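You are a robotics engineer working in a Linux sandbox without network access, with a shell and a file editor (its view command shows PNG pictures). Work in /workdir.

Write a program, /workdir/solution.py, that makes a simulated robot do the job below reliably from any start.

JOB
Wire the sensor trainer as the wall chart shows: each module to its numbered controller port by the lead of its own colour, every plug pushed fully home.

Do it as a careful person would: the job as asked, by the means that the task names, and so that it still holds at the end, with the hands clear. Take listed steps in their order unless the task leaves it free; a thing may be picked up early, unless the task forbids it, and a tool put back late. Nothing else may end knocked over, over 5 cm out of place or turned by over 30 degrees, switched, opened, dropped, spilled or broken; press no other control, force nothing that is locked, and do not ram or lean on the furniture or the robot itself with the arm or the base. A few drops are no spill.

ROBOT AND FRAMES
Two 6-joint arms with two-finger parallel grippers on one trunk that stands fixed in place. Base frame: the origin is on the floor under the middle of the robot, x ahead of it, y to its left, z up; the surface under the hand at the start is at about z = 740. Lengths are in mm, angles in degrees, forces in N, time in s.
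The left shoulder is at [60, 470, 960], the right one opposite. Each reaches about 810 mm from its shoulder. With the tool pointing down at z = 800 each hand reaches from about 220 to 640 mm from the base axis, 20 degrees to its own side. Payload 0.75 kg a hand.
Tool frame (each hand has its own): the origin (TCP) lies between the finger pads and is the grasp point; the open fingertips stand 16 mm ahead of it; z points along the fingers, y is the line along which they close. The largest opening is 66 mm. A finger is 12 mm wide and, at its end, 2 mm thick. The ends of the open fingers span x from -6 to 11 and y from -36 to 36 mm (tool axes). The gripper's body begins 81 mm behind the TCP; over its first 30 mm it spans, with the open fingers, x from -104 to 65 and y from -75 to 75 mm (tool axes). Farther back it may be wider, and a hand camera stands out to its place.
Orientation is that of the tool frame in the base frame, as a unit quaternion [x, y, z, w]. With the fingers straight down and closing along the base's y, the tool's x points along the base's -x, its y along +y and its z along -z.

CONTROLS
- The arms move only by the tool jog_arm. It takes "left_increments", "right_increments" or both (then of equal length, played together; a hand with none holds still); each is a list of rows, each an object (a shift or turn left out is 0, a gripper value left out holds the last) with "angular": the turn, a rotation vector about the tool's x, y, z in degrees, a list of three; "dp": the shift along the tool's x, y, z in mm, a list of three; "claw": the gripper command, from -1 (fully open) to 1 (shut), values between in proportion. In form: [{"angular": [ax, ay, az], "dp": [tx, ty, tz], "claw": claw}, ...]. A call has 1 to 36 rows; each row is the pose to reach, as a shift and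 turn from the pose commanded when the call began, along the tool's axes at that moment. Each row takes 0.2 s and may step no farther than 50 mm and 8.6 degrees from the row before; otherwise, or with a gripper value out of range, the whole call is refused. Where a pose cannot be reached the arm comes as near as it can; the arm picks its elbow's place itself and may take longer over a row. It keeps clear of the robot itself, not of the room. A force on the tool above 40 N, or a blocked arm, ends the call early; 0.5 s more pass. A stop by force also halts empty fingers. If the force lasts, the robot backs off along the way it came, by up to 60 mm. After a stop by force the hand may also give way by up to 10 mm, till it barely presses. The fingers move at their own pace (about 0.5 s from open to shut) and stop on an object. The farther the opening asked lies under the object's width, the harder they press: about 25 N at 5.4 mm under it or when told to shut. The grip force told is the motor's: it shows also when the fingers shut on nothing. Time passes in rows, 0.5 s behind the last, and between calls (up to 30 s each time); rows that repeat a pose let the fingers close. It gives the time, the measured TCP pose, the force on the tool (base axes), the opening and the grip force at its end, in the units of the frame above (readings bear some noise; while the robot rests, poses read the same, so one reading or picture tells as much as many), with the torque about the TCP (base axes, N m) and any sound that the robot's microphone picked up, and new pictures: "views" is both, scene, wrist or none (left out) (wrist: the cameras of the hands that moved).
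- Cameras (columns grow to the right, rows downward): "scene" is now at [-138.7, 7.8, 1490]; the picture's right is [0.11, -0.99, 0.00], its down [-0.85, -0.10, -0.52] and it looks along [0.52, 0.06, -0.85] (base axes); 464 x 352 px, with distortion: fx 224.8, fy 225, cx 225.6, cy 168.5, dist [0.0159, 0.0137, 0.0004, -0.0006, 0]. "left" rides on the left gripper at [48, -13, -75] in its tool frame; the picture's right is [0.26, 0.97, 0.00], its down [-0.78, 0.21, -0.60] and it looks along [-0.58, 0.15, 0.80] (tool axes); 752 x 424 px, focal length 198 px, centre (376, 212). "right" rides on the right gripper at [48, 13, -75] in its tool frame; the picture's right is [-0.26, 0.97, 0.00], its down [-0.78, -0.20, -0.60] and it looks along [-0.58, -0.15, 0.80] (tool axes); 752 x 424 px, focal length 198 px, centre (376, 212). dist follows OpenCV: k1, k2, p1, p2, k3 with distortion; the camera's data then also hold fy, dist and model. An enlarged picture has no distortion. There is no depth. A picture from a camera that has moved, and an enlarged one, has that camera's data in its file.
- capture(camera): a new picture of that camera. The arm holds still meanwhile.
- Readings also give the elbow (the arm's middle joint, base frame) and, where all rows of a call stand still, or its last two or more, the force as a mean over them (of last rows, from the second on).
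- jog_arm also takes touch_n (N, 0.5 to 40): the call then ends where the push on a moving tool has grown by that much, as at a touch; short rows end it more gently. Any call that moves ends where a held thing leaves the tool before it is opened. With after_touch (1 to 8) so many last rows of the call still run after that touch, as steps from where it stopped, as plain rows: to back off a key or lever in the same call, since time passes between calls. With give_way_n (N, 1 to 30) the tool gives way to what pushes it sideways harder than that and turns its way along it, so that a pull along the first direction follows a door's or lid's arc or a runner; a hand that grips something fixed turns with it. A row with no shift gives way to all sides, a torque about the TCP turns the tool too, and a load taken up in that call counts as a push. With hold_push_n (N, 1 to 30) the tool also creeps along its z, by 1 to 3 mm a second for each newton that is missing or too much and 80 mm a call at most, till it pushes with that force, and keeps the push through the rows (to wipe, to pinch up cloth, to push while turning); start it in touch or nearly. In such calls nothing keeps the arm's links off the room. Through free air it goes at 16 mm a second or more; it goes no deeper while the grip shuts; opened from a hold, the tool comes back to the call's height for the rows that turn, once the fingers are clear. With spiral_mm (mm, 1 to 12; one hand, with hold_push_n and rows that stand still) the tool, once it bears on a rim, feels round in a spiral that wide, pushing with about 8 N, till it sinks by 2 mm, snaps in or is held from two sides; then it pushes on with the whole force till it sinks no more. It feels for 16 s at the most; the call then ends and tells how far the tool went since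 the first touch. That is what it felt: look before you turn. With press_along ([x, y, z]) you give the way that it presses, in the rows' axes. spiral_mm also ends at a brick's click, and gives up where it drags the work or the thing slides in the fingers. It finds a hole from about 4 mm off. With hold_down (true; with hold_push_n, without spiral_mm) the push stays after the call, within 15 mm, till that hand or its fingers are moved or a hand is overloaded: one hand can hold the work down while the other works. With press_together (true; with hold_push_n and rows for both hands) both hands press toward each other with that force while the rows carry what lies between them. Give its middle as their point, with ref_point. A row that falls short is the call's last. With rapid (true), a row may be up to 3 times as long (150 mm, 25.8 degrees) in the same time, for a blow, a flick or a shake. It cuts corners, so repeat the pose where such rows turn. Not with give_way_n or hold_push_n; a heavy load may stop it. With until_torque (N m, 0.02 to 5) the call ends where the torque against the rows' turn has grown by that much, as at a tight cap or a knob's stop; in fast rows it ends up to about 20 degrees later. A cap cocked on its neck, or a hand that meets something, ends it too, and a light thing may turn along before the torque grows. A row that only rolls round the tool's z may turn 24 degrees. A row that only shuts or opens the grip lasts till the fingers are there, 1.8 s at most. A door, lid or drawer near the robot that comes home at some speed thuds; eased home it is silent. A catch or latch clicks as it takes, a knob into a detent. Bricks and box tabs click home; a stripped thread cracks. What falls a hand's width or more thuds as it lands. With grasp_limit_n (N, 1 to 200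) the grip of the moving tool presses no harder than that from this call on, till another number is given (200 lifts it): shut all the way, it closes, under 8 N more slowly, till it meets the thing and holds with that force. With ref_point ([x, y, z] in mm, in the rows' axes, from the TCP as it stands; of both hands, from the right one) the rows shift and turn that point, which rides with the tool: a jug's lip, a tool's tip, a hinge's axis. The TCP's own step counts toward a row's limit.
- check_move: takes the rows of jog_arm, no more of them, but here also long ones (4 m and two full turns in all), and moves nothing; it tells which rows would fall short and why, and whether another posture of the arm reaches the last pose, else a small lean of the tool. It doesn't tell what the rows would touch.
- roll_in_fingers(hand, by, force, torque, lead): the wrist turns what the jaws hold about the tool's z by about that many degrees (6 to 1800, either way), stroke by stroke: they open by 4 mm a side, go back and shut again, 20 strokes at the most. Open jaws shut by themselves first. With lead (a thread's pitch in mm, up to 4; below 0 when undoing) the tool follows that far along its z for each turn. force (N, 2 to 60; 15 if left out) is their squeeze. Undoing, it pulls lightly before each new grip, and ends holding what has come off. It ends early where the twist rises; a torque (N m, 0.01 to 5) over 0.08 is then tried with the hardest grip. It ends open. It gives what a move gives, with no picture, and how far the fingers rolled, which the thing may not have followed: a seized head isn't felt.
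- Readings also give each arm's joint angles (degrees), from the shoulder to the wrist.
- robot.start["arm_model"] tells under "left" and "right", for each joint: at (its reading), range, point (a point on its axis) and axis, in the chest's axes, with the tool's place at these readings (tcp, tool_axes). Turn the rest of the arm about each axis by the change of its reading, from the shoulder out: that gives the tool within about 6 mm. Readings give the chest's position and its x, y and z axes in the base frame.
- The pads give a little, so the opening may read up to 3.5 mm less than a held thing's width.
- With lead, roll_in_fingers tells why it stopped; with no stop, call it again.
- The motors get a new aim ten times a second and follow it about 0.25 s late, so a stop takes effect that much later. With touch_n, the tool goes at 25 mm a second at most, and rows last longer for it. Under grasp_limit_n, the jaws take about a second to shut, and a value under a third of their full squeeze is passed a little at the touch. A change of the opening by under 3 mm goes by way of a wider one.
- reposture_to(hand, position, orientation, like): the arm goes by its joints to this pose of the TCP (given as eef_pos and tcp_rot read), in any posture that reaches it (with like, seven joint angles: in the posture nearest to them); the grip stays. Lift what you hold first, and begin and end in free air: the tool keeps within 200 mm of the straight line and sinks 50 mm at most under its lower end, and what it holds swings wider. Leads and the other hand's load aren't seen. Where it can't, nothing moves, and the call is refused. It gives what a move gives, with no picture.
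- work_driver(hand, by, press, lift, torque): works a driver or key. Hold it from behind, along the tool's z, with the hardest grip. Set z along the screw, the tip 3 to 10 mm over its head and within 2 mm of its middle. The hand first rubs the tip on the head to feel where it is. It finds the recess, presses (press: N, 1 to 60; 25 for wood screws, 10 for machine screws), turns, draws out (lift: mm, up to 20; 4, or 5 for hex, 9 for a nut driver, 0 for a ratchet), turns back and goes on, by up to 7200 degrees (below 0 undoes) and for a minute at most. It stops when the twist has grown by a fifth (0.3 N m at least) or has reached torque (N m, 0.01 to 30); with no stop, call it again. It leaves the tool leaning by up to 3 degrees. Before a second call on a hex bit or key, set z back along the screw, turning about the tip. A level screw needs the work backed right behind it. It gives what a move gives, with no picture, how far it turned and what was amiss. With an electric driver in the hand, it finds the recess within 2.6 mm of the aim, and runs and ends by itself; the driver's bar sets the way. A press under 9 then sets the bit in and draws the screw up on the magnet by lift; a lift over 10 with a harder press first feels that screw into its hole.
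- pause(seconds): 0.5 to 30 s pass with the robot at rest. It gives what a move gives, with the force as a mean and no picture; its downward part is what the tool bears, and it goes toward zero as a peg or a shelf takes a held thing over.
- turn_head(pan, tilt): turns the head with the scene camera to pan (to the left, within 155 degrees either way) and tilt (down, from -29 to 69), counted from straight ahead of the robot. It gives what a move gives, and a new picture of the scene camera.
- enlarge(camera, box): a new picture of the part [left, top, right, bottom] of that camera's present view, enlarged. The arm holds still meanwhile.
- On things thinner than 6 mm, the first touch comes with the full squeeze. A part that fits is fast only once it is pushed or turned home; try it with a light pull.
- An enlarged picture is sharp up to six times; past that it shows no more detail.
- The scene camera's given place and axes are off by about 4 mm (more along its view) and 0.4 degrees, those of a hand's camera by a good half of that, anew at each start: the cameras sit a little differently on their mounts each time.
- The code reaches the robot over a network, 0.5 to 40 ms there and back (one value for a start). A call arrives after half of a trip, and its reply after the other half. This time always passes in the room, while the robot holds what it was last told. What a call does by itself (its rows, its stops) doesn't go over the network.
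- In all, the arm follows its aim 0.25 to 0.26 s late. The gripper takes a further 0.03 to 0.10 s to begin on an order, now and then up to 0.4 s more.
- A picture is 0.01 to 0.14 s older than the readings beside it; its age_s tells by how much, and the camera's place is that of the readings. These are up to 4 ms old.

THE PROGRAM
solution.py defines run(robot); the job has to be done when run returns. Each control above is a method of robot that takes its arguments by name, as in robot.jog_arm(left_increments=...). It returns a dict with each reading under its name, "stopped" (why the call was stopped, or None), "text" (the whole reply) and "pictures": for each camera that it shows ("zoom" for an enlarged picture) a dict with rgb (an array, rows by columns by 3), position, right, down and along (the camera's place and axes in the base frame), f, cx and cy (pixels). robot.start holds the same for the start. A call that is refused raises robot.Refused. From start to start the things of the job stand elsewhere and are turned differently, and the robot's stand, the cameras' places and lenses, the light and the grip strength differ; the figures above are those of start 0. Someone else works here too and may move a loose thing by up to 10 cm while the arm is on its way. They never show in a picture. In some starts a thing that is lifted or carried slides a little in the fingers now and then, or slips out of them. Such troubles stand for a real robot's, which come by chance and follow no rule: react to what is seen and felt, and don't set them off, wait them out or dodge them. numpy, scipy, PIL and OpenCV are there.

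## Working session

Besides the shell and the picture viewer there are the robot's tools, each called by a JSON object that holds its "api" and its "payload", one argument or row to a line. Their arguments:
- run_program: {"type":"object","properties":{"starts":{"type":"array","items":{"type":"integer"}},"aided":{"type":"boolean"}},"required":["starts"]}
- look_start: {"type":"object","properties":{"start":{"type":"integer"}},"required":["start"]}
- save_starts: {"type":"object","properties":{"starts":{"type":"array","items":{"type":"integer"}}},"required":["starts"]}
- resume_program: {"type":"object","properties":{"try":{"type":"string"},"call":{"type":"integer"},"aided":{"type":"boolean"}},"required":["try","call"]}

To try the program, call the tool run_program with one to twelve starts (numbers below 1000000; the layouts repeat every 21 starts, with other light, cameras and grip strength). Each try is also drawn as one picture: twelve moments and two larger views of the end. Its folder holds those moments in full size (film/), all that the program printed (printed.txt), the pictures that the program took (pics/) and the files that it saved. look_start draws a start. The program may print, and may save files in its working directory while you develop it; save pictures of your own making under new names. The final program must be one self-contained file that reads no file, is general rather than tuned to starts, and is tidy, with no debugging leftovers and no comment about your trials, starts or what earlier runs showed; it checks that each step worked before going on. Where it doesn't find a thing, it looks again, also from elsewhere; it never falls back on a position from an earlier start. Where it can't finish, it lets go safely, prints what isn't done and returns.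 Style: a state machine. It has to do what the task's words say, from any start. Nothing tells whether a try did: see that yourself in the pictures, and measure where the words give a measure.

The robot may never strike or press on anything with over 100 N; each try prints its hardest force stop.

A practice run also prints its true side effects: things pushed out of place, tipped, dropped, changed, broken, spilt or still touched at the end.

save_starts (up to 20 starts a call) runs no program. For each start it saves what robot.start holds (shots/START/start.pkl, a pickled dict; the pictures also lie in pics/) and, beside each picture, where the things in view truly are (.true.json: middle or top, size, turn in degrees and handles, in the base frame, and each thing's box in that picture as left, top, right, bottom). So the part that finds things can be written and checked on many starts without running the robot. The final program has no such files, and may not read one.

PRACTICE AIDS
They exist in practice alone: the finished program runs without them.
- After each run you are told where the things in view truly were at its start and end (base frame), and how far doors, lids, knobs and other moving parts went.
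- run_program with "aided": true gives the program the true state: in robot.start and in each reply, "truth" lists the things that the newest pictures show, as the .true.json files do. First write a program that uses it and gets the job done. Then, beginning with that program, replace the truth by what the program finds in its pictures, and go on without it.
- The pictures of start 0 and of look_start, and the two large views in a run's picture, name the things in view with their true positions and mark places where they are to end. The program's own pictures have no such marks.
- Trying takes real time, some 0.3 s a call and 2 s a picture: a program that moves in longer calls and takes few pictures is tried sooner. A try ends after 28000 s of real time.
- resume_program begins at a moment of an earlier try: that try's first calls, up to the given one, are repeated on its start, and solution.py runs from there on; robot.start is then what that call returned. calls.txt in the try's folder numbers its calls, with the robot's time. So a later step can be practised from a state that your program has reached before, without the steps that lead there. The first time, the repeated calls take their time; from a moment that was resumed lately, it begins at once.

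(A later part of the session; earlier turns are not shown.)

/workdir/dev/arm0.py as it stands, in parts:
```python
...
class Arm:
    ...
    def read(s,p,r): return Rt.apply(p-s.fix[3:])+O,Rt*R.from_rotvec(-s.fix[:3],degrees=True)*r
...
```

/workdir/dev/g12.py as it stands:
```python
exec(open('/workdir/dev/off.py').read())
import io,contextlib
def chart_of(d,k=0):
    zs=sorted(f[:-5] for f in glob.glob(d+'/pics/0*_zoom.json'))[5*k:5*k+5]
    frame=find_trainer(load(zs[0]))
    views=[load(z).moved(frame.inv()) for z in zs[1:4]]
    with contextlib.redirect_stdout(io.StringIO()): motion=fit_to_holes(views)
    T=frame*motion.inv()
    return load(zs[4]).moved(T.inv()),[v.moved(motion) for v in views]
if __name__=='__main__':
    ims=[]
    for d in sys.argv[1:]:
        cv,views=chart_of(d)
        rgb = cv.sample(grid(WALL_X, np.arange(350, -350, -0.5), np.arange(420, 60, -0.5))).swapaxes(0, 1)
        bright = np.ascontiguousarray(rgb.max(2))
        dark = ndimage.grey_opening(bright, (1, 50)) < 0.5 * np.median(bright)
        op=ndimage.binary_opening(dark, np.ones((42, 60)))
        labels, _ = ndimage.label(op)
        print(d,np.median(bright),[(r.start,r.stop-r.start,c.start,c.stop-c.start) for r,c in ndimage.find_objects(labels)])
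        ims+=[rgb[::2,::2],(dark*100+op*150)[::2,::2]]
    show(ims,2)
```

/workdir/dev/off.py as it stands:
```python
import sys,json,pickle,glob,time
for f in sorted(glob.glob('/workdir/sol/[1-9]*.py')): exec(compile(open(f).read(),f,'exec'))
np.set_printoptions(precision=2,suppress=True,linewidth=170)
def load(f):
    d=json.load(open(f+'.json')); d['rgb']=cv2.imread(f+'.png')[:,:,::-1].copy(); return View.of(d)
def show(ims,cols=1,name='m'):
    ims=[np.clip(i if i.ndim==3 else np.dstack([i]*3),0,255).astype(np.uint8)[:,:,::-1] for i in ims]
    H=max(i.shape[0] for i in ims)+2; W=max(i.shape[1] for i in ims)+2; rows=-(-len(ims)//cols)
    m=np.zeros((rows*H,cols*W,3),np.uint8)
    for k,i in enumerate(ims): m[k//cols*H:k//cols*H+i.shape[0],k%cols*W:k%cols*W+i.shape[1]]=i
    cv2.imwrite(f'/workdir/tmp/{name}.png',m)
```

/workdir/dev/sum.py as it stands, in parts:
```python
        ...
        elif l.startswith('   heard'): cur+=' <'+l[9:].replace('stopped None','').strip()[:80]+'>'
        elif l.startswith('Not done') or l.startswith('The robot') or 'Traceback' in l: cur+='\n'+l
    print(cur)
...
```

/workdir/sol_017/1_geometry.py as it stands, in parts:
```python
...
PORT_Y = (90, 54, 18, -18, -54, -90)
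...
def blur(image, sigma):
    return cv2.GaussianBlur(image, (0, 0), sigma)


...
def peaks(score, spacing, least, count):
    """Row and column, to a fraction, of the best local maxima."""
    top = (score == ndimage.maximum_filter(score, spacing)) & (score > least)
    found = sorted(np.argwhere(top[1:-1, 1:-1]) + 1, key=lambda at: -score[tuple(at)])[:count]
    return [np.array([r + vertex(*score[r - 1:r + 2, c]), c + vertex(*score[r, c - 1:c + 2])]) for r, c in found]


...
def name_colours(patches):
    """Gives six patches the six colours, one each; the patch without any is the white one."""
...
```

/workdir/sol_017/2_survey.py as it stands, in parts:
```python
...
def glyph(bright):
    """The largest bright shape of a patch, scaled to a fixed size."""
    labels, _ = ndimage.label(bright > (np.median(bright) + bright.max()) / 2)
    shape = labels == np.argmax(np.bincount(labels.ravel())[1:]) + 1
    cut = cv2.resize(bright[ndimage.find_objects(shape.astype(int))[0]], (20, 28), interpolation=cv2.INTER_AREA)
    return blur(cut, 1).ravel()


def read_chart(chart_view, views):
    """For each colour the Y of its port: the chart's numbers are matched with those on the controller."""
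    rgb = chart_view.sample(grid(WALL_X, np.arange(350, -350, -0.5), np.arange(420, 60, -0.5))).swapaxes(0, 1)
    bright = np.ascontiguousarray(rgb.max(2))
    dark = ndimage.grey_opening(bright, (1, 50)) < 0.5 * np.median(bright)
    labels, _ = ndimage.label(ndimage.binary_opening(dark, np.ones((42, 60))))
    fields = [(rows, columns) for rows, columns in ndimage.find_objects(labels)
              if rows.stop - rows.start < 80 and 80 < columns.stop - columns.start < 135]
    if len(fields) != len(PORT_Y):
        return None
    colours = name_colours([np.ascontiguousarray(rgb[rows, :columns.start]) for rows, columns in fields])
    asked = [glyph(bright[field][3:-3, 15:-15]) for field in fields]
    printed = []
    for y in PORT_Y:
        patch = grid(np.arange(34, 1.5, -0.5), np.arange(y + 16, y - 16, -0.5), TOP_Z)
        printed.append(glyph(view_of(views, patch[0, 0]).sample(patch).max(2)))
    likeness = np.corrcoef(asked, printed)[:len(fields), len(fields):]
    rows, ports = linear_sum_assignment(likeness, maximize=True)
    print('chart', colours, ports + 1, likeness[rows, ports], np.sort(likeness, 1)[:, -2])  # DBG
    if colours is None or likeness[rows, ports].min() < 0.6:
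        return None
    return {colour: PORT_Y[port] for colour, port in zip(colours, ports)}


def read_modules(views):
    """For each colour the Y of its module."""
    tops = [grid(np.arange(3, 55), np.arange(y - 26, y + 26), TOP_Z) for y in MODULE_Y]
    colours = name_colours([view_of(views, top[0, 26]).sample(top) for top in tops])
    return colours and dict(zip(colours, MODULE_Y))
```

View /workdir/tmp/m.png

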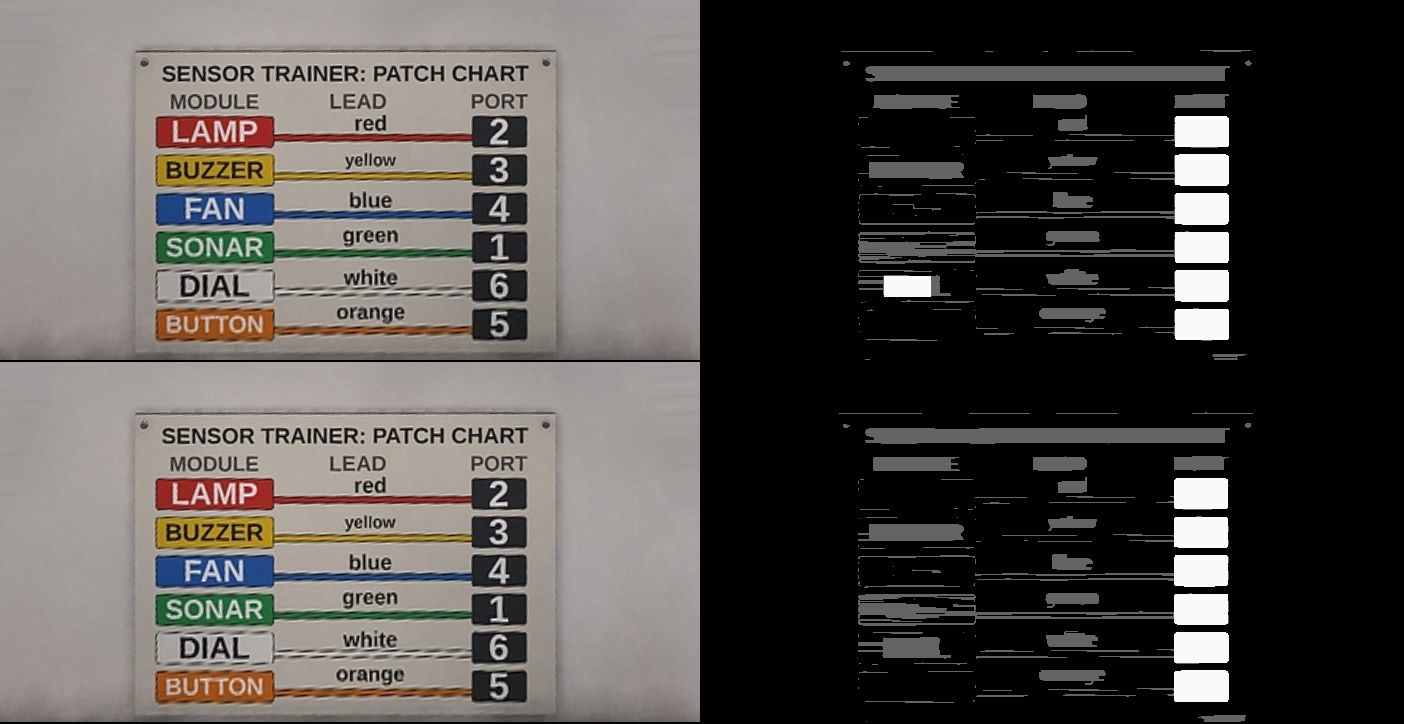

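```bash
cd /workdir; python3 - <<'E'
p='sol/2_survey.py'; s=open(p).read()
a=s.index('    dark = ndimage.grey_opening'); b=s.index('    printed = []')
s=s[:a]+'''    field = np.pad(np.zeros((62, 108), np.float32), ((7,), (14,)), constant_values=1)
    score = cv2.matchTemplate(blur(bright, 2), blur(field, 2), cv2.TM_CCOEFF_NORMED)
    corners = np.round(peaks(score, 51, 0.5, len(PORT_Y))).astype(int)
    print('fields', [round(float(score[int(round(r)), int(round(c))]), 2) for r, c in peaks(score, 51, 0.1, 8)])  # DBG
    if len(corners) < len(PORT_Y) or np.ptp(corners[:, 1]) > 25:
        return None
    colours = name_colours([np.ascontiguousarray(rgb[row + 7:row + 69, :column]) for row, column in corners])
    asked = [glyph(bright[row + 10:row + 66, column + 29:column + 107]) for row, column in corners]
'''+s[b:]
s=s.replace('[:len(fields), len(fields):]','[:len(asked), len(asked):]')
open(p,'w').write(s)
E
cat > dev/g13.py <<'E'
exec(open('/workdir/dev/g12.py').read().split("if __name__")[0])
for d in sys.argv[1:]:
    for k in range(4 if d.endswith('019_start115') else 1):
        try: cv,views=chart_of(d,k)
        except Exception as e: print(d,'skip',repr(e)[:60]); continue
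        print(d[5:],end=' '); f=io.StringIO()
        with contextlib.redirect_stdout(f): r=read_chart(cv,views); m=read_modules(views)
        print(r=={'red':54,'yellow':18,'blue':-18,'green':90,'white':-90,'orange':-54}, m=={'red':320,'yellow':245,'blue':170,'green':-170,'white':-245,'orange':-320}, f.getvalue().split('\n')[0], f.getvalue().split(']')[-3:-1])
E
python3 dev/g13.py runs/01[2-9]_*; ls dev runs/002_start1 pics | head -80 | tr '\n' ' '
```

```text
runs/012_start12 skip IndexError('list index out of range')
runs/012_start3 skip IndexError('list index out of range')
runs/012_start5 skip IndexError('list index out of range')
runs/012_start8 skip IndexError('list index out of range')
013_start0 True True fields [0.74, 0.73, 0.71, 0.71, 0.7, 0.68, 0.54, 0.48] [' [0.99 0.97 0.98 0.98 0.97 0.97', ' [0.35 0.61 0.53 0.11 0.67 0.71']
runs/014_start0 skip IndexError('list index out of range')
015_start0 True True fields [0.74, 0.73, 0.71, 0.71, 0.7, 0.68, 0.55, 0.49] [' [0.99 0.99 0.99 0.99 0.95 0.9 ', ' [0.36 0.58 0.55 0.08 0.64 0.7 ']
015_start8 True True fields [0.76, 0.75, 0.74, 0.73, 0.73, 0.71, 0.48, 0.47] [' [0.99 0.98 0.98 0.99 0.97 0.94', ' [0.37 0.59 0.56 0.14 0.7  0.57']
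runs/016_start8 skip IndexError('list index out of range')
017_start106 True True fields [0.74, 0.73, 0.71, 0.7, 0.69, 0.69, 0.48, 0.47] [' [0.99 0.99 0.99 0.98 0.94 0.93', ' [0.37 0.57 0.57 0.11 0.74 0.61']
017_start107 True True fields [0.74, 0.74, 0.72, 0.71, 0.7, 0.69, 0.52, 0.49] [' [0.97 0.96 0.99 0.98 0.95 0.97', ' [0.36 0.6  0.57 0.11 0.69 0.67']
017_start108 True True fields [0.75, 0.74, 0.73, 0.72, 0.71, 0.69, 0.52, 0.48] [' [0.99 0.95 0.99 0.99 0.96 0.96', ' [0.35 0.59 0.53 0.14 0.74 0.71']
017_start109 True True fields [0.75, 0.74, 0.73, 0.72, 0.71, 0.7, 0.48, 0.48] [' [0.98 0.94 0.99 0.99 0.97 0.94', ' [0.42 0.63 0.52 0.16 0.72 0.62']
017_start110 True True fields [0.74, 0.72, 0.71, 0.69, 0.68, 0.67, 0.51, 0.49] [' [0.99 0.98 0.98 0.96 0.98 0.93', ' [0.4  0.62 0.58 0.17 0.68 0.69']
017_start111 True True fields [0.75, 0.74, 0.73, 0.71, 0.71, 0.7, 0.49, 0.48] [' [0.99 0.97 0.99 0.99 0.99 0.98', ' [0.37 0.58 0.55 0.15 0.74 0.73']
017_start112 True True fields [0.73, 0.72, 0.71, 0.69, 0.68, 0.67, 0.49, 0.47] [' [0.99 0.99 0.99 0.99 0.97 0.92', ' [0.38 0.61 0.59 0.07 0.75 0.7 ']
017_start114 True True fields [0.74, 0.74, 0.74, 0.71, 0.69, 0.68, 0.48, 0.47] [' [0.98 0.96 0.99 0.99 0.97 0.96', ' [0.42 0.53 0.56 0.06 0.67 0.74']
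017_start115 True True fields [0.76, 0.74, 0.73, 0.71, 0.71, 0.69, 0.48, 0.46] [' [0.98 0.95 0.99 0.99 0.98 0.94', ' [0.34 0.63 0.58 0.05 0.74 0.64']
017_start118 True True fields [0.76, 0.75, 0.73, 0.72, 0.72, 0.71, 0.48, 0.45] [' [0.98 0.97 1.   0.98 0.96 0.96', ' [0.36 0.54 0.59 0.08 0.78 0.69']
017_start121 True True fields [0.74, 0.73, 0.71, 0.71, 0.69, 0.68, 0.47, 0.46] [' [0.98 0.97 1.   0.98 0.93 0.96', ' [0.36 0.6  0.59 0.11 0.78 0.61']
017_start124 True True fields [0.75, 0.73, 0.71, 0.71, 0.7, 0.69, 0.46, 0.46] [' [0.99 0.99 0.99 0.99 0.98 0.93', ' [0.38 0.55 0.1  0.53 0.69 0.73']
runs/018_start115 skip IndexError('list index out of range')
019_start109 True True fields [0.75, 0.74, 0.73, 0.72, 0.71, 0.7, 0.49, 0.47] [' [0.97 0.97 0.98 0.99 0.98 0.97', ' [0.43 0.64 0.55 0.19 0.7  0.76']
019_start115 True True fields [0.75, 0.74, 0.73, 0.71, 0.71, 0.7, 0.49, 0.47] [' [0.98 0.99 0.98 0.98 0.98 0.91', ' [0.34 0.6  0.55 0.8  0.06 0.64']
019_start115 True True fields [0.75, 0.74, 0.72, 0.71, 0.7, 0.69, 0.48, 0.46] [' [0.99 0.98 0.96 0.99 0.98 0.96', ' [0.41 0.55 0.58 0.08 0.78 0.68']
019_start115 True True fields [0.75, 0.75, 0.73, 0.71, 0.71, 0.7, 0.49, 0.46] [' [1.   0.99 0.99 0.99 0.97 0.97', ' [0.38 0.59 0.56 0.1  0.74 0.61']
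019_start115 True True fields [0.75, 0.74, 0.72, 0.72, 0.7, 0.7, 0.48, 0.47] [' [0.98 0.99 0.99 0.99 0.94 0.96', ' [0.36 0.54 0.57 0.11 0.81 0.67']
019_start121 True True fields [0.74, 0.73, 0.71, 0.71, 0.69, 0.69, 0.47, 0.47] [' [0.98 0.96 0.99 0.99 0.98 0.93', ' [0.36 0.54 0.15 0.58 0.75 0.63']
019_start127 True True fields [0.75, 0.73, 0.73, 0.72, 0.7, 0.7, 0.49, 0.48] [' [0.99 0.96 0.99 0.98 0.99 0.97', ' [0.39 0.57 0.57 0.07 0.75 0.74']
dev: am0.py arm0.py ba1.py ba2.py base.py e1.py e10.py e11.py e2.py e3.py e3h.py e4.py e5.py e6.py e7.py e8.py e9.py f1.py f2.py f3.py f4.py f5.py f6.py f7.py f8.py f9.py fing.py g1.py g10.py g11.py g12.py g13.py g2.py g3.py g4.py g5.py g6.py g7.py g8.py g9.py geo.py id1.py kin.py mats.py off.py plug0.py reach.py reach2.py reach3.py rect1.py resume_tail.py sum.py t1.py t2.py t3.py t4.py t5.py vis0.py  pics:  runs/002_start1: pics 
```

```bash
cd /workdir; sed -i "s/        elif l.startswith('Not done')/        elif 'INJECT' in l: cur+=' !!DROP'\n        elif 'broken off' in l: cur+=' !!'+l[:30]\n        elif l.startswith('Not done')/" dev/sum.py; python3 dev/sum.py runs/019_start{109,121,127} | cut -c1-330
```

```text
== runs/019_start109
 **CALIBRATE@10
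blu 33>-18 #1 L22 e0.0 @26 t=24.0 p0.87 p0.80 heel(0.5,-3.1,-0.1) p0.81 heel(0.1,0.4,-0.3) h0.74/22.5 r0 !!DROP **LAY_DOWN@42
blu 30>-18 #2 L22 e0.0 @48 t=47.6 p0.87 p0.81 heel(-1.3,-0.8,0.1) h0.68/22.0 r0 h0.65/21.6 hole(0.3,0.1) c1.16 c1.06 m0.71 IN(6.4,0.4,0.7) <snap  10.5 33.8> P12:15.6
red 151>54 #1 L22 e0.0 @77 t=80.2 p0.81 p0.77 heel(0.7,-1.6,-0.3) h0.75/22.0 r0 h0.74/21.2 hole(-0.2,0.4) c0.87 m0.32 IN(5.4,0.5,0.5) <snap  10.5 32.6> P12:14.9
blu 86>170 #1 L22 e0.0 @102 t=107.2 p0.80 p0.77 heel(-1.2,-1.0,-0.3) h0.65/19.5 r0 !!DROP **LAY_DOWN@116
gre -33>90 #1 L22 e0.0 @122 t=128.8 p0.85 p0.74 heel(-0.5,-1.2,-0.5) h0.69/22.3 r0 h0.77/21.3 hole(0.1,0.5) c0.66 m0.76 IN(6.3,0.1,0.6) <snap  10.5 33.4> P12:15.6
blu 143>170 #2 L22 e0.0 @147 t=156.9 p0.85 p0.80 heel(-1.5,-1.1,-0.2) h0.74/22.9 r0 h0.71/23.0 hole(0.0,0.8) c0.75 m0.29 IN(4.6,0.4,0.2) <snap  10.5 33.1> P12:15.4
yel 269>18 #1 L18 e1.4 @172 t=184.1 p0.83 p0.80 heel(-0.8,-0.6,0.1) h0.83/18.2 r0 h0.76/19.3 hole(0.1,0.3) c1.60 c0.46 m1.02 IN(5.7,0.3,0.6) <snap  10.5 33.2> P12:14.0
yel 320>245 #1 L22 e0.0 @201 t=216.0 p0.82 p0.75 heel(-2.0,-2.2,-0.1) p0.74 heel(-1.8,-0.3,-0.2) h0.68/22.8 r0 h0.74/23.0 hole(0.3,0.8) c0.96 m0.63 IN(5.0,0.5,0.3) <snap  10.5 32.8> P12:15.4
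red 205>320 #1 L18 e0.6 @228 t=245.7 p0.82 p0.80 heel(-2.5,-1.1,0.3) h0.71/17.9 r0 h0.70/20.0 hole(0.3,0.6) c0.85 m1.13 IN(4.9,0.5,0.3) <snap  10.5 32.9> P12:15.1
ora -151>-54 #1 R27 e2.4 @253 t=272.8 p0.82 p0.77 heel(1.0,1.3,-0.5) h0.56/27.2 r10 h0.56/26.0 hole(0.2,0.3) c0.14 m0.34 IN(4.9,-0.6,0.1) <snap  10.5 33.2> P12:14.0
gre -86>-170 #1 R22 e5.9 @278 t=302.8 p0.84 p0.81 heel(-2.1,0.8,0.9) h0.63/20.2 r0 !!DROP **LAY_DOWN@292
gre -141>-170 #2 R18 e3.6 @298 t=326.9 p0.84 p0.78 heel(0.4,-0.9,0.5) h0.63/20.4 r0 h0.55/21.1 hole(-0.1,0.7) c0.56 m0.39 IN(4.6,-0.1,0.1) <snap  10.5 33.1> P12:14.1
whi -269>-90 #1 R22 e0.7 @323 t=357.4 p0.90 p0.83 heel(0.4,0.6,-0.2) h0.65/21.3 r10 h0.65/20.5 hole(0.3,0.4) c0.64 m0.75 IN(5.6,-0.7,0.3) <snap  10.8 32.8> P12:13.7
whi -322>-245 #1 R22 e0.0 @348 t=387.5 p0.88 p0.85 heel(0.7,2.4,-0.4) p0.76 heel(0.9,0.1,-0.5) h0.60/23.9 r0 !!DROP **LAY_DOWN@364
whi -305>-245 #2 R22 e0.0 @370 t=412.5 p0.91 p0.85 heel(1.0,0.3,-1.1) h0.60/21.6 r0 h0.58/21.5 hole(-0.2,0.9) c0.52 m0.49 IN(5.3,-0.3,0.3) <snap  10.5 33.1> P12:13.8
ora -204>-320 #1 R22 e0.0 @395 t=441.2 p0.84 p0.84 heel(-1.2,-0.9,0.2) h0.54/23.0 r0 !!DROP **LAY_DOWN@409
ora -209>-320 #2 R22 e0.0 @415 t=464.9 p0.85 p0.78 heel(-1.1,-0.8,0.2) h0.52/22.9 r0 !!DROP **LAY_DOWN@429
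ora -317>-320 #3 R22 e0.0 @435 t=488.4 p0.82 p0.80 heel(-0.5,-1.3,-0.1) h0.65/21.0 r0 h0.57/22.3 hole(-0.1,0.7) c0.56 m0.38 IN(6.2,-0.0,0.5) <snap  10.5 33.0> P12:14.7 **REPORT@460
['  seat 320 True 13.9 0.61;  seat 54 True 13.8 0.64;  seat -320 True 14.4 0.73;  seat -54 True 13.8 0.69;  seat 245 True 13.9 0.58;  seat 18 True 13.7 0.66;  seat -170 True 13.9 0.69;  seat 90 True 13.8 0.66;  seat 170 True 13.8 0.65;  seat -18 True 13.5 0.59;  seat -245 True 14.3 0.82;  seat -90 True 14.9 0.67;']
== runs/019_start121
 **CALIBRATE@10
blu 33>-18 #1 L22 e0.0 @26 t=24.4 p0.87 p0.83 heel(0.5,-0.8,-0.0) h0.71/20.7 r0 h0.68/20.7 hole(-0.0,0.0) c0.97 m0.23 IN(5.5,-0.1,1.0) <snap  10.7 32.9> P12:14.0
red 151>54 #1 L18 e1.9 @51 t=51.0 p0.84 p0.78 heel(2.0,-0.6,-0.2) h0.66/20.1 r0 !!DROP **LAY_DOWN@65
blu 86>170 #1 L22 e0.6 @71 t=73.0 p0.77 p0.82 heel(1.6,-1.1,-0.1) h0.64/22.8 r0 !!DROP **LAY_DOWN@85
red 108>54 #2 L18 e0.9 @91 t=95.0 p0.69 p0.76 heel(1.8,-0.6,0.3) h0.67/20.7 r0 h0.71/19.9 hole(-0.1,0.2) c0.46 m0.41 IN(5.0,0.3,0.4) <snap  10.6 33.0> P12:15.2
gre -33>90 #1 L22 e0.0 @116 t=121.5 p0.84 p0.76 heel(1.5,-2.9,0.4) p0.78 heel(0.0,0.7,-0.4) h0.66/21.6 r0 h0.68/21.5 hole(-0.0,0.2) c0.44 m1.07 IN(5.2,0.0,0.7) <snap  10.6 32.8> P12:15.4
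blu 137>170 #2 L22 e0.4 @143 t=150.5 p0.91 p0.81 heel(0.3,-1.1,-0.6) h0.68/20.7 r0 !!DROP **LAY_DOWN@157
blu 151>170 #3 L22 e0.4 @163 t=173.9 p0.88 p0.85 heel(0.3,-1.6,0.2) h0.65/17.3 r0 h0.70/18.2 hole(0.1,0.1) c0.69 m0.90 IN(2.4,0.2,-1.1) <snap  10.6 32.8> P12:15.4
yel 269>18 #1 L18 e7.9 @188 t=200.7 p0.79 p0.76 heel(0.5,1.1,0.1) h0.71/17.9 r0 h0.78/15.9 hole(-0.1,0.2) c0.55 m0.39 IN(5.9,0.0,0.6) <snap  10.6 33.1> P12:15.1
yel 318>245 #1 L18 e0.6 @213 t=228.8 p0.88 p0.67 heel(0.7,-2.8,0.2) p0.76 heel(0.8,0.4,0.3) h0.67/18.6 r0 h0.64/20.0 hole(-0.0,0.4) c0.76 m0.00 IN(4.4,-0.0,0.4) <snap  10.6 32.7> P12:14.8
red 204>320 #1 L18 e3.8 @240 t=259.0 p0.75 p0.75 heel(-1.2,-0.2,0.4) h0.62/17.5 r0 !!DROP **LAY_DOWN@254
red 290>320 #2 L18 e0.6 @260 t=281.1 p0.83 p0.74 heel(1.0,-1.3,-2.7) h0.66/20.1 r-10 h0.70/19.8 hole(0.1,0.1) c0.66 m0.66 IN(3.3,-0.5,-0.5) <snap  10.6 32.7> P12:14.8
ora -151>-54 #1 L22 e0.0 @285 t=309.8 p0.91 p0.73 heel(0.7,-0.6,-0.1) h0.72/22.8 r0 !!DROP **LAY_DOWN@299
ora -142>-54 #2 L22 e0.0 @305 t=333.0 p0.92 p0.76 heel(-0.2,-0.5,-0.0) h0.64/22.4 r0 h0.61/20.0 hole(-0.0,0.1) c0.73 m0.97 IN(7.4,0.0,1.0) <snap  10.6 33.4> P12:15.6
gre -83>-170 #1 L22 e0.0 @330 t=362.4 p0.84 p0.80 heel(0.1,0.7,0.0) h0.66/19.4 r0 !!DROP **LAY_DOWN@344
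gre -165>-170 #2 L22 e0.0 @350 t=386.8 p0.85 p0.82 heel(-1.8,1.3,-0.0) h0.76/22.0 r0 h0.80/20.3 hole(0.1,0.2) c0.30 m0.58 IN(5.3,0.1,0.5) <snap  10.6 32.7> P12:15.2
whi -269>-90 #1 R27 e11.9 @375 t=418.5 p0.92 p0.90 heel(0.4,1.5,-0.6) h0.66/28.9 r30 h0.68/29.5 hole(-0.3,0.5) c0.11 m1.80 IN(4.8,-0.1,-1.3) P12:9.5 <snap stopped stopped in row 6 (right hand): the arm was blocked; the commanded p> !!PUSH was broken off: stopped i
whi -322>-245 #1 R22 e0.0 @402 t=452.8 p0.87 p0.90 heel(-0.2,3.1,-0.5) p0.86 heel(1.4,0.4,-0.8) h0.68/24.1 r0 !!DROP **LAY_DOWN@418
whi -302>-245 #2 R22 e0.0 @424 t=479.1 p0.89 p0.87 heel(-1.3,-0.8,-0.3) h0.76/22.3 r0 h0.72/23.7 hole(-0.0,-0.3) c2.52 c1.06 m0.65 IN(6.7,-0.7,0.4) <snap  10.6 32.7> P12:14.8
ora -204>-320 #1 L22 e25.0 @453 t=514.4 p0.81 p0.77 heel(1.4,0.8,-0.1) h0.78/22.0 r-30 **LAY_DOWN@462
ora -189>-320 #2 R22 e1.0 @469 t=538.1 p0.85 p0.80 heel(0.1,2.0,0.2) h0.73/22.7 r0 !!DROP **LAY_DOWN@483
ora -209>-320 #3 R18 e8.9 @489 t=562.4 p0.83 p0.86 heel(-2.0,-0.9,0.2) h0.62/19.6 r0 !!DROP **LAY_DOWN@503
ora -280>-320 #4 R22 e0.0 @509 t=587.0 p0.84 p0.86 heel(0.6,-1.3,-1.3) h0.63/22.2 r0 h0.58/21.6 hole(-0.0,-0.1) c1.37 c0.51 m0.65 IN(6.3,-0.4,0.1) <snap  10.6 32.9> P12:15.9
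red 319>320 #3 L22 e0.8 @538 t=621.2 p0.89 p0.76 heel(0.5,1.1,-3.8) h0.66/21.7 P12:16.5
blu -18>-18 #2 L22 e0.0 @553 t=638.7 p0.84 p0.89 heel(0.4,0.7,-3.8) h0.65/22.2 P12:14.7 **REPORT@568
['  seat 320 True 13.8 0.61;  seat 54 True 13.6 0.66;  seat -320 True 13.6 0.69;  seat -54 True 13.5 0.68;  seat 245 True 13.6 0.64;  seat 18 True 13.7 0.67;  seat -170 True 13.8 0.57;  seat 90 True 13.9 0.70;  seat 170 True 13.8 0.68;  seat -18 True 14.1 0.69;  seat -245 True 14.2 0.90;  seat -90 True 13.8 0.78;']
== runs/019_start127
 **CALIBRATE@10
blu 33>-18 #1 L22 e0.0 @26 t=25.1 p0.89 p0.84 heel(-0.6,-1.6,0.6) h0.67/22.0 r0 !!DROP **LAY_DOWN@40
blu -11>-18 #2 L22 e0.0 @46 t=47.6 p0.84 p0.85 heel(0.9,-1.6,0.5) h0.73/21.9 r0 h0.66/21.7 hole(0.1,0.3) c1.21 c0.64 m0.36 IN(5.7,0.3,-0.2) <snap  10.7 33.4> P12:16.0
red 151>54 #1 L22 e0.0 @75 t=82.1 p0.88 p0.83 heel(1.2,-1.5,0.3) h0.63/22.0 r0 h0.63/22.0 hole(-0.1,-0.0) c0.30 m1.21 IN(5.4,0.3,-0.1) <snap  10.7 33.2> P12:15.1
blu 86>170 #1 L22 e0.0 @100 t=110.6 p0.88 p0.78 heel(0.4,-2.5,0.2) p0.77 heel(0.0,-0.1,0.6) h0.62/22.5 r0 h0.59/22.5 hole(-0.3,-0.4) c0.24 m0.70 IN(6.4,0.3,0.4) <snap  10.7 32.9> P12:15.0
gre -33>90 #1 L22 e0.0 @127 t=140.3 p0.86 p0.77 heel(-2.6,-1.2,1.2) p0.76 heel(-0.8,-1.2,0.8) h0.59/23.4 r0 h0.59/23.6 hole(-0.2,-0.1) c0.04 m0.94 IN(5.9,0.4,0.2) <snap  10.7 32.5> P12:15.5
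yel 269>18 #1 L18 e0.8 @154 t=172.0 p0.89 p0.83 heel(0.0,0.3,0.4) h0.71/18.2 r0 h0.70/16.5 hole(-0.1,0.3) c0.47 m0.40 IN(5.4,1.0,-0.5) <snap  10.7 33.6> P12:15.8
yel 319>245 #1 L22 e0.0 @179 t=200.8 p0.82 p0.79 heel(-2.0,-0.5,0.1) h0.59/23.1 r0 h0.61/21.9 hole(-0.6,-0.5) c0.58 m1.18 IN(3.0,0.2,-1.2) <snap  10.7 32.7> P12:15.5
red 206>320 #1 L22 e0.3 @204 t=229.6 p0.81 p0.78 heel(-0.2,-0.2,-0.7) h0.60/19.4 r0 !!DROP **LAY_DOWN@218
red 260>320 #2 L22 e0.3 @224 t=252.5 p0.76 p0.75 heel(-2.8,2.3,0.7) p0.78 heel(-0.9,-0.5,-0.7) h0.58/21.5 r0 h0.60/22.1 hole(-0.4,-0.8) c0.37 m0.71 IN(4.7,-0.1,0.5) <snap  10.7 32.9> P12:14.8
ora -151>-54 #1 R22 e0.1 @251 t=284.0 p0.86 p0.81 heel(1.1,2.5,-0.4) p0.80 heel(-0.1,-0.5,0.4) h0.64/17.6 r10 !!DROP **LAY_DOWN@267
gre -86>-170 #1 R22 e0.0 @273 t=309.5 p0.84 p0.73 heel(-2.1,-1.9,0.5) h0.65/21.7 r0 !!DROP **LAY_DOWN@287
ora -55>-54 #2 R22 e0.1 @293 t=333.7 p0.87 p0.77 heel(0.7,1.7,-0.8) h0.61/21.8 r0 h0.57/22.9 hole(-0.1,0.3) c0.88 m0.36 IN(7.2,-0.5,0.4) <snap  10.7 32.7> P12:14.1
gre -106>-170 #2 R22 e0.0 @318 t=364.7 p0.84 p0.82 heel(-1.6,-0.6,1.0) h0.68/21.5 r0 !!DROP **LAY_DOWN@332
gre -113>-170 #3 R22 e0.0 @338 t=389.2 p0.81 p0.75 heel(-0.3,-0.4,0.4) h0.63/22.9 r0 h0.54/22.6 hole(-0.1,0.4) c0.44 m0.60 IN(5.6,-0.4,-0.3) <snap  10.7 33.0> P12:15.4
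whi -269>-90 #1 R22 e0.0 @363 t=419.6 p0.92 p0.89 heel(1.2,1.6,-0.3) h0.59/22.4 r0 !!DROP **LAY_DOWN@377
whi -321>-245 #1 R22 e0.6 @383 t=443.1 p0.93 p0.83 heel(0.6,1.6,-0.4) h0.60/22.8 r0 !!DROP **LAY_DOWN@397
whi -199>-90 #2 R22 e0.0 @403 t=465.6 p0.84 p0.74 heel(0.6,-0.2,-1.1) h0.62/21.0 r0 h0.64/19.9 hole(0.0,0.5) c1.34 c0.31 m0.34 IN(6.5,-0.5,0.7) <snap  10.7 32.8> P12:14.1
whi -253>-245 #2 R22 e0.0 @432 t=500.3 p0.87 p0.79 heel(-0.1,0.6,-0.2) h0.55/22.6 r0 h0.55/24.0 hole(-0.1,0.4) c0.57 m0.51 IN(3.9,-0.1,-0.1) <snap  10.7 33.1> P12:13.3
ora -203>-320 #1 R22 e0.0 @457 t=528.2 p0.84 p0.81 heel(-0.6,0.7,0.5) h0.58/22.8 r0 h0.57/22.9 hole(-0.0,0.5) c0.46 m0.29 IN(4.5,-0.2,0.2) <snap  10.7 33.0> P12:14.1 **REPORT@482
['  seat 320 True 13.8 0.60;  seat 54 True 13.6 0.65;  seat -320 True 13.8 0.67;  seat -54 True 13.8 0.79;  seat 245 True 13.6 0.62;  seat 18 True 13.6 0.63;  seat -170 True 14.2 0.54;  seat 90 True 13.6 0.64;  seat 170 True 13.8 0.65;  seat -18 True 13.6 0.65;  seat -245 True 13.9 0.81;  seat -90 True 15.1 0.68;']
```

```bash
cd /workdir; cat build.sh; wc -l sol/*; cat sol/debug.py; cat sol/1_geometry.py sol/2_survey.py
```

```text
#!/bin/bash
cd /workdir
if [ "$1" = final ]; then cat sol/[1-9]*.py | grep -v '# DBG$' > solution.py
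else cat sol/[1-9]*.py sol/debug.py > solution.py; fi
python3 -c "import ast;ast.parse(open('/workdir/solution.py').read())"; wc -l solution.py
  186 sol/1_geometry.py
  103 sol/2_survey.py
  107 sol/3_plugs.py
  105 sol/4_wall.py
  257 sol/5_arm.py
  457 sol/6_machine.py
   32 sol/debug.py
 1247 total


import pickle
np.set_printoptions(precision=2, suppress=True, linewidth=200)
class Tap:
    def __init__(s, robot):
        s.robot, s.n, s.start, s.Refused, s.clock = robot, 0, robot.start, robot.Refused, 0
    def __getattr__(s, name):
        def call(**k):
            s.n += 1
            r = getattr(s.robot, name)(**k); s.clock = r.get('clock', s.clock)
            return r
        return call
def draw(n, view, plug):
    im = np.ascontiguousarray((255 * (view.rgb[:, :, ::-1] / 255) ** .75).astype(np.uint8))
    P = np.r_[plug_outline(view, plug)[0], [(27, 0, 0)]]
    for u in view.project(plug.apply(P)):
        cv2.circle(im, tuple(int(round(k * 16)) for k in u), 18, (255, 0, 255), -1, cv2.LINE_AA, 4)
    cv2.imwrite('d%03d.jpg' % n, im)
    pickle.dump((view.rgb.astype(np.uint8), view.pos, view.axes, view.focal, view.centre, plug.pos, plug.rot.as_quat()), open('v%03d.pkl' % n, 'wb'))
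RESUMED = False
INJECT = 0.3
RNG = None
def inject(job, lifted, front):
    global RNG
    if RNG is None: RNG = np.random.default_rng(int(abs(job.robot.start['left_eef_pos'][0]) * 10))
    if RNG.random() >= INJECT: return False
    arm = job.task.arm; u = RNG.random(); far = front.shifted((-14, 0, CARRY_Z - SOCKET_Z))
    mid = Pose(lifted.pos + u * (far.pos - lifted.pos), turn(u * turn_between(lifted.rot, far.rot)) * lifted.rot)
    print('  INJECT drop at', mid.pos)
    arm.move(lifted, mid); arm.send([arm.command] * 4, 24); arm.send([arm.command] * 3, 0)
    return True
"""Wires the sensor trainer as its wall chart shows.

The head camera finds the trainer, reads the chart and finds the loose plugs. For each plug a hand
then finds its own place from the lettering of the socket wall, picks the plug up, measures how it
lies in the fingers, leads the pin into the socket and pushes till it snaps.

Lengths are in mm, angles in degrees, forces in N. Unless said otherwise, places are in the trainer's
frame: its origin is on the mat in the middle of the socket wall, X runs into the sockets, Y to the
left and Z up.
"""
import itertools
from dataclasses import dataclass
from enum import Enum

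import cv2
import numpy as np
from scipy import ndimage
from scipy.optimize import least_squares, linear_sum_assignment
from scipy.spatial.transform import Rotation

# The trainer.
MAT_HEIGHT = 752.0
MODULE_Y = (320, 245, 170, -170, -245, -320)
PORT_Y = (90, 54, 18, -18, -54, -90)
SOCKET_Z, TOP_Z, WALL_X = 28.0, 56.0, 75.0
HUES = {"red": 0, "orange": 24, "yellow": 48, "green": 138, "blue": 218}
COLOURS = (*HUES, "white")

# A plug, as (place along its axis from the middle of its body, radius).
PLUG_PARTS = {
    "body": ((13, 5.55), (12.55, 6), (-12.55, 6), (-13, 5.55)),
    "boot": ((-13, 4.0), (-23, 2.7)),
    "cable": ((-23, 2.2), (-34, 2.6)),
}
PLUG_RADIUS, PLUG_TIP, PIN_LENGTH = 6.0, 27.0, 14.0

INWARD, LEFTWARD, UP = np.eye(3)
ORIGIN = np.zeros(3)


# ---------------------------------------------------------------- geometry

def turn(vector):
    return Rotation.from_rotvec(vector, degrees=True)


def turn_between(start, end):
    return (end * start.inv()).as_rotvec(degrees=True)


def grid(x, y, z):
    """All points with these coordinates; of the three, one is a number and two are ranges."""
    return np.stack(np.meshgrid(x, y, z, indexing="ij"), -1).squeeze().astype(float)


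@dataclass
class Pose:
    pos: np.ndarray
    rot: Rotation

    def __mul__(self, other):
        return Pose(self.apply(other.pos), self.rot * other.rot)

    def apply(self, points):
        return np.asarray(points, float) @ self.rot.as_matrix().T + self.pos

    def inv(self):
        return Pose(-self.rot.inv().apply(self.pos), self.rot.inv())

    def shifted(self, shift):
        return Pose(self.pos + shift, self.rot)

    @property
    def axis(self):
        return self.rot.apply(INWARD)


def correction(values, pivot=ORIGIN):
    """The motion given by six values: a turn about the pivot, then a shift."""
    rot = turn(values[:3])
    return Pose(pivot - rot.as_matrix() @ pivot + values[3:], rot)


@dataclass
class View:
    """A picture without distortion, with its camera's place and axes."""
    rgb: np.ndarray
    pos: np.ndarray
    axes: np.ndarray
    focal: float
    centre: np.ndarray

    @classmethod
    def of(cls, picture):
        axes = Rotation.from_matrix([picture["right"], picture["down"], picture["along"]]).as_matrix()
        return cls(np.asarray(picture["rgb"], np.float32), np.array(picture["position"], float), axes,
                   picture["f"], np.array([picture["cx"], picture["cy"]]) - 0.5)

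    def moved(self, motion):
        return View(self.rgb, motion.apply(self.pos), motion.rot.apply(self.axes), self.focal, self.centre)

    def project(self, points):
        local = (np.asarray(points, float) - self.pos) @ self.axes.T
        return local[..., :2] / np.maximum(local[..., 2:], 1.0) * self.focal + self.centre

    def scale(self, points):
        """Pixels per mm at these points."""
        return self.focal / np.maximum((np.asarray(points) - self.pos) @ self.axes[2], 1.0)

    def on_wall(self, pixels):
        """Where the rays of these pixels meet the socket wall."""
        rays = (pixels - self.centre) / self.focal @ self.axes[:2] + self.axes[2]
        return self.pos - rays * (self.pos[0] / rays[..., :1])

    def sample(self, points):
        return pick(self.rgb, self.project(points))

    def box(self, points):
        """The box around these points, to ask for an enlargement."""
        pixels = self.project(np.reshape(points, (-1, 3)))
        size = np.array(self.rgb.shape[1::-1])
        low = np.clip(pixels.min(0), 0, size - 24)
        return [int(v) for v in np.r_[low, np.clip(pixels.max(0) + 1, low + 24, size)]]


# ---------------------------------------------------------------- picture helpers

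def pick(image, pixels):
    """The image's values at a two-dimensional array of pixels."""
    pixels = pixels.astype(np.float32)
    return cv2.remap(image, pixels[..., 0], pixels[..., 1], cv2.INTER_LINEAR, borderMode=cv2.BORDER_REPLICATE)


def blur(image, sigma):
    return cv2.GaussianBlur(image, (0, 0), sigma)


def ramp(values, low, high):
    return np.clip((values - low) / (high - low), 0, 1)


def vertex(before, middle, after):
    """The offset of a parabola's top from the middle one of three samples."""
    return 0.5 * (before - after) / np.minimum(before - 2 * middle + after, -1e-6)


def peaks(score, spacing, least, count):
    """Row and column, to a fraction, of the best local maxima."""
    top = (score == ndimage.maximum_filter(score, spacing)) & (score > least)
    found = sorted(np.argwhere(top[1:-1, 1:-1]) + 1, key=lambda at: -score[tuple(at)])[:count]
    return [np.array([r + vertex(*score[r - 1:r + 2, c]), c + vertex(*score[r, c - 1:c + 2])]) for r, c in found]


def falling_edges(image, pixels, normals, reach):
    """Along each normal, the point within reach where the image falls most steeply, and that slope."""
    steps = np.linspace(-reach, reach, int(4 * reach) | 1)
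    step = steps[1] - steps[0]
    slope = -np.gradient(pick(image, pixels[:, None] + normals[:, None] * steps[:, None]), axis=1) / step
    best = np.argmax(slope * (1 - 0.5 * (steps / reach) ** 2), 1).clip(1, len(steps) - 2)
    before, middle, after = (slope[np.arange(len(best)), best + k] for k in (-1, 0, 1))
    offset = steps[best] + step * vertex(before, middle, after).clip(-1, 1)
    return pixels + normals * offset[:, None], middle * (middle >= np.maximum(before, after))


def colour_maps(rgb):
    """For each colour, how surely each pixel has it. White is what is grey and brighter than its surround."""
    hue, saturation, value = cv2.split(cv2.cvtColor(rgb + np.float32(1), cv2.COLOR_RGB2HSV))
    apart = np.array([np.abs((hue - h + 180) % 360 - 180) for h in HUES.values()])
    vivid = ramp(saturation, 0.3, 0.45) * ramp(value, 20, 40) * (apart.min(0) < 35)
    surround = cv2.medianBlur(value.clip(1, 255).astype(np.uint8), 41)
    pale = ramp(value / surround, 1.15, 1.35) * ramp(saturation, 0.33, 0.22)
    amounts = {name: vivid * (apart.argmin(0) == k) * saturation * value for k, name in enumerate(HUES)}
    amounts["white"] = pale * (value - surround)
    return {name: ramp(amount / (ndimage.maximum_filter(amount, 9) + 5), 0.35, 0.55).astype(np.float32)
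            for name, amount in amounts.items()}


def name_colours(patches):
    """Gives six patches the six colours, one each; the patch without any is the white one."""
    shares = [[maps[name].mean() for name in HUES] + [0.03] for maps in map(colour_maps, patches)]
    rows, columns = linear_sum_assignment(shares, maximize=True)
    if np.array(shares)[rows, columns].min() < 0.03:
        return None
    return [COLOURS[k] for k in columns]


# ---------------------------------------------------------------- the trainer and its chart

def find_trainer(view):
    """The trainer's frame in the base frame, to a few mm, from the row of coloured module tops."""
    xs, ys = np.arange(280, 800, 2.5), np.arange(-700, 800, 2.5)
    rgb = view.sample(grid(xs, ys, MAT_HEIGHT + TOP_Z))
    chroma = blur(np.ptp(rgb, axis=2) / (rgb.max(2) + 20), 1)
    window = grid(np.arange(-90, 111, 2.5), np.arange(-380, 381, 2.5), 0)
    best = (0.5, None)
    for yaw in np.arange(-15, 15.1, 1):
        rot = turn(yaw * UP)
        x, y, _ = np.moveaxis(window @ rot.as_matrix(), -1, 0)
        tops = (np.abs(x - 23) < 36) & (np.abs(y[..., None] - MODULE_Y).min(-1) < 30)
        score = cv2.matchTemplate(chroma, blur(tops.astype(np.float32), 1), cv2.TM_CCOEFF_NORMED)
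        for at in peaks(score, 9, best[0], 1):
            place = np.r_[(xs[0], ys[0]) + 2.5 * at - window[0, 0, :2], MAT_HEIGHT]
            best = (score.max(), Pose(place, rot))
    return best[1]


def find_hole(view, near, reach):
    """The middle of an empty socket within reach of a point of the socket wall, or None."""
    per_mm = 5
    span = np.arange(-reach - 5, reach + 5.1, 1 / per_mm)
    points = near + grid(0, span, span)
    bright = blur(view.sample(points).max(2), 0.4 * per_mm)
    angles = np.radians(np.arange(0, 360, 30))
    ring = np.sort([ndimage.shift(bright, 4.2 * per_mm * np.array([np.cos(a), np.sin(a)]), order=1)
                    for a in angles], axis=0)
    core = blur(bright, 0.7 * per_mm)
    for row, column in np.round(peaks((ring[2] - core) / (ring[-3] + 10), 4 * per_mm, 0.2, 1)).astype(int):
        inside = np.linalg.norm(points - points[row, column], axis=2) < 3.2
        weight = np.clip(0.7 * ring[2, row, column] + 0.3 * core[row, column] - bright, 0, None) * inside
        return np.tensordot(weight, points, 2) / weight.sum()
    return None


def fit_to_holes(views):
    """The motion that lays the sockets in these views of the head camera on their known places, or None."""
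    sockets = grid(0, MODULE_Y + PORT_Y, SOCKET_Z)
    seen = []
    for socket in sockets:
        view = view_of(views, socket)
        hole = find_hole(view, socket, 10)
        if hole is not None:
            seen.append((view, view.project(hole), socket))
    if len(seen) < 8:
        return None

    def misfit(values):
        motion = correction(values, np.zeros(3))
        errors = [(view.moved(motion).on_wall(pixel) - socket)[1:] for view, pixel, socket in seen]
        return np.r_[np.ravel(errors) / 0.15, values / (0.4, 0.4, 3, 15, 15, 6)]

    fit = least_squares(misfit, np.zeros(6), loss="soft_l1")
    print('holes', len(seen), fit.x, np.abs(fit.fun[:-6]).max() * .15)  # DBG
    return correction(fit.x, np.zeros(3)) if np.median(np.abs(fit.fun)) < 3 else None


def view_of(views, point):
    """The view that has this point nearest to its middle."""
    return min(views, key=lambda view: np.abs(view.project(point)[0] - view.rgb.shape[1] / 2))


def glyph(bright):
    """The largest bright shape of a patch, scaled to a fixed size."""
    labels, _ = ndimage.label(bright > (np.median(bright) + bright.max()) / 2)
    shape = labels == np.argmax(np.bincount(labels.ravel())[1:]) + 1
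    cut = cv2.resize(bright[ndimage.find_objects(shape.astype(int))[0]], (20, 28), interpolation=cv2.INTER_AREA)
    return blur(cut, 1).ravel()


def read_chart(chart_view, views):
    """For each colour the Y of its port: the chart's numbers are matched with those on the controller."""
    rgb = chart_view.sample(grid(WALL_X, np.arange(350, -350, -0.5), np.arange(420, 60, -0.5))).swapaxes(0, 1)
    bright = np.ascontiguousarray(rgb.max(2))
    field = np.pad(np.zeros((62, 108), np.float32), ((7,), (14,)), constant_values=1)
    score = cv2.matchTemplate(blur(bright, 2), blur(field, 2), cv2.TM_CCOEFF_NORMED)
    corners = np.round(peaks(score, 51, 0.5, len(PORT_Y))).astype(int)
    print('fields', [round(float(score[int(round(r)), int(round(c))]), 2) for r, c in peaks(score, 51, 0.1, 8)])  # DBG
    if len(corners) < len(PORT_Y) or np.ptp(corners[:, 1]) > 25:
        return None
    colours = name_colours([np.ascontiguousarray(rgb[row + 7:row + 69, :column]) for row, column in corners])
    asked = [glyph(bright[row + 10:row + 66, column + 29:column + 107]) for row, column in corners]
    printed = []
    for y in PORT_Y:
        patch = grid(np.arange(34, 1.5, -0.5), np.arange(y + 16, y - 16, -0.5), TOP_Z)
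        printed.append(glyph(view_of(views, patch[0, 0]).sample(patch).max(2)))
    likeness = np.corrcoef(asked, printed)[:len(asked), len(asked):]
    rows, ports = linear_sum_assignment(likeness, maximize=True)
    print('chart', colours, ports + 1, likeness[rows, ports], np.sort(likeness, 1)[:, -2])  # DBG
    if colours is None or likeness[rows, ports].min() < 0.6:
        return None
    return {colour: PORT_Y[port] for colour, port in zip(colours, ports)}


def read_modules(views):
    """For each colour the Y of its module."""
    tops = [grid(np.arange(3, 55), np.arange(y - 26, y + 26), TOP_Z) for y in MODULE_Y]
    colours = name_colours([view_of(views, top[0, 26]).sample(top) for top in tops])
    return colours and dict(zip(colours, MODULE_Y))
```

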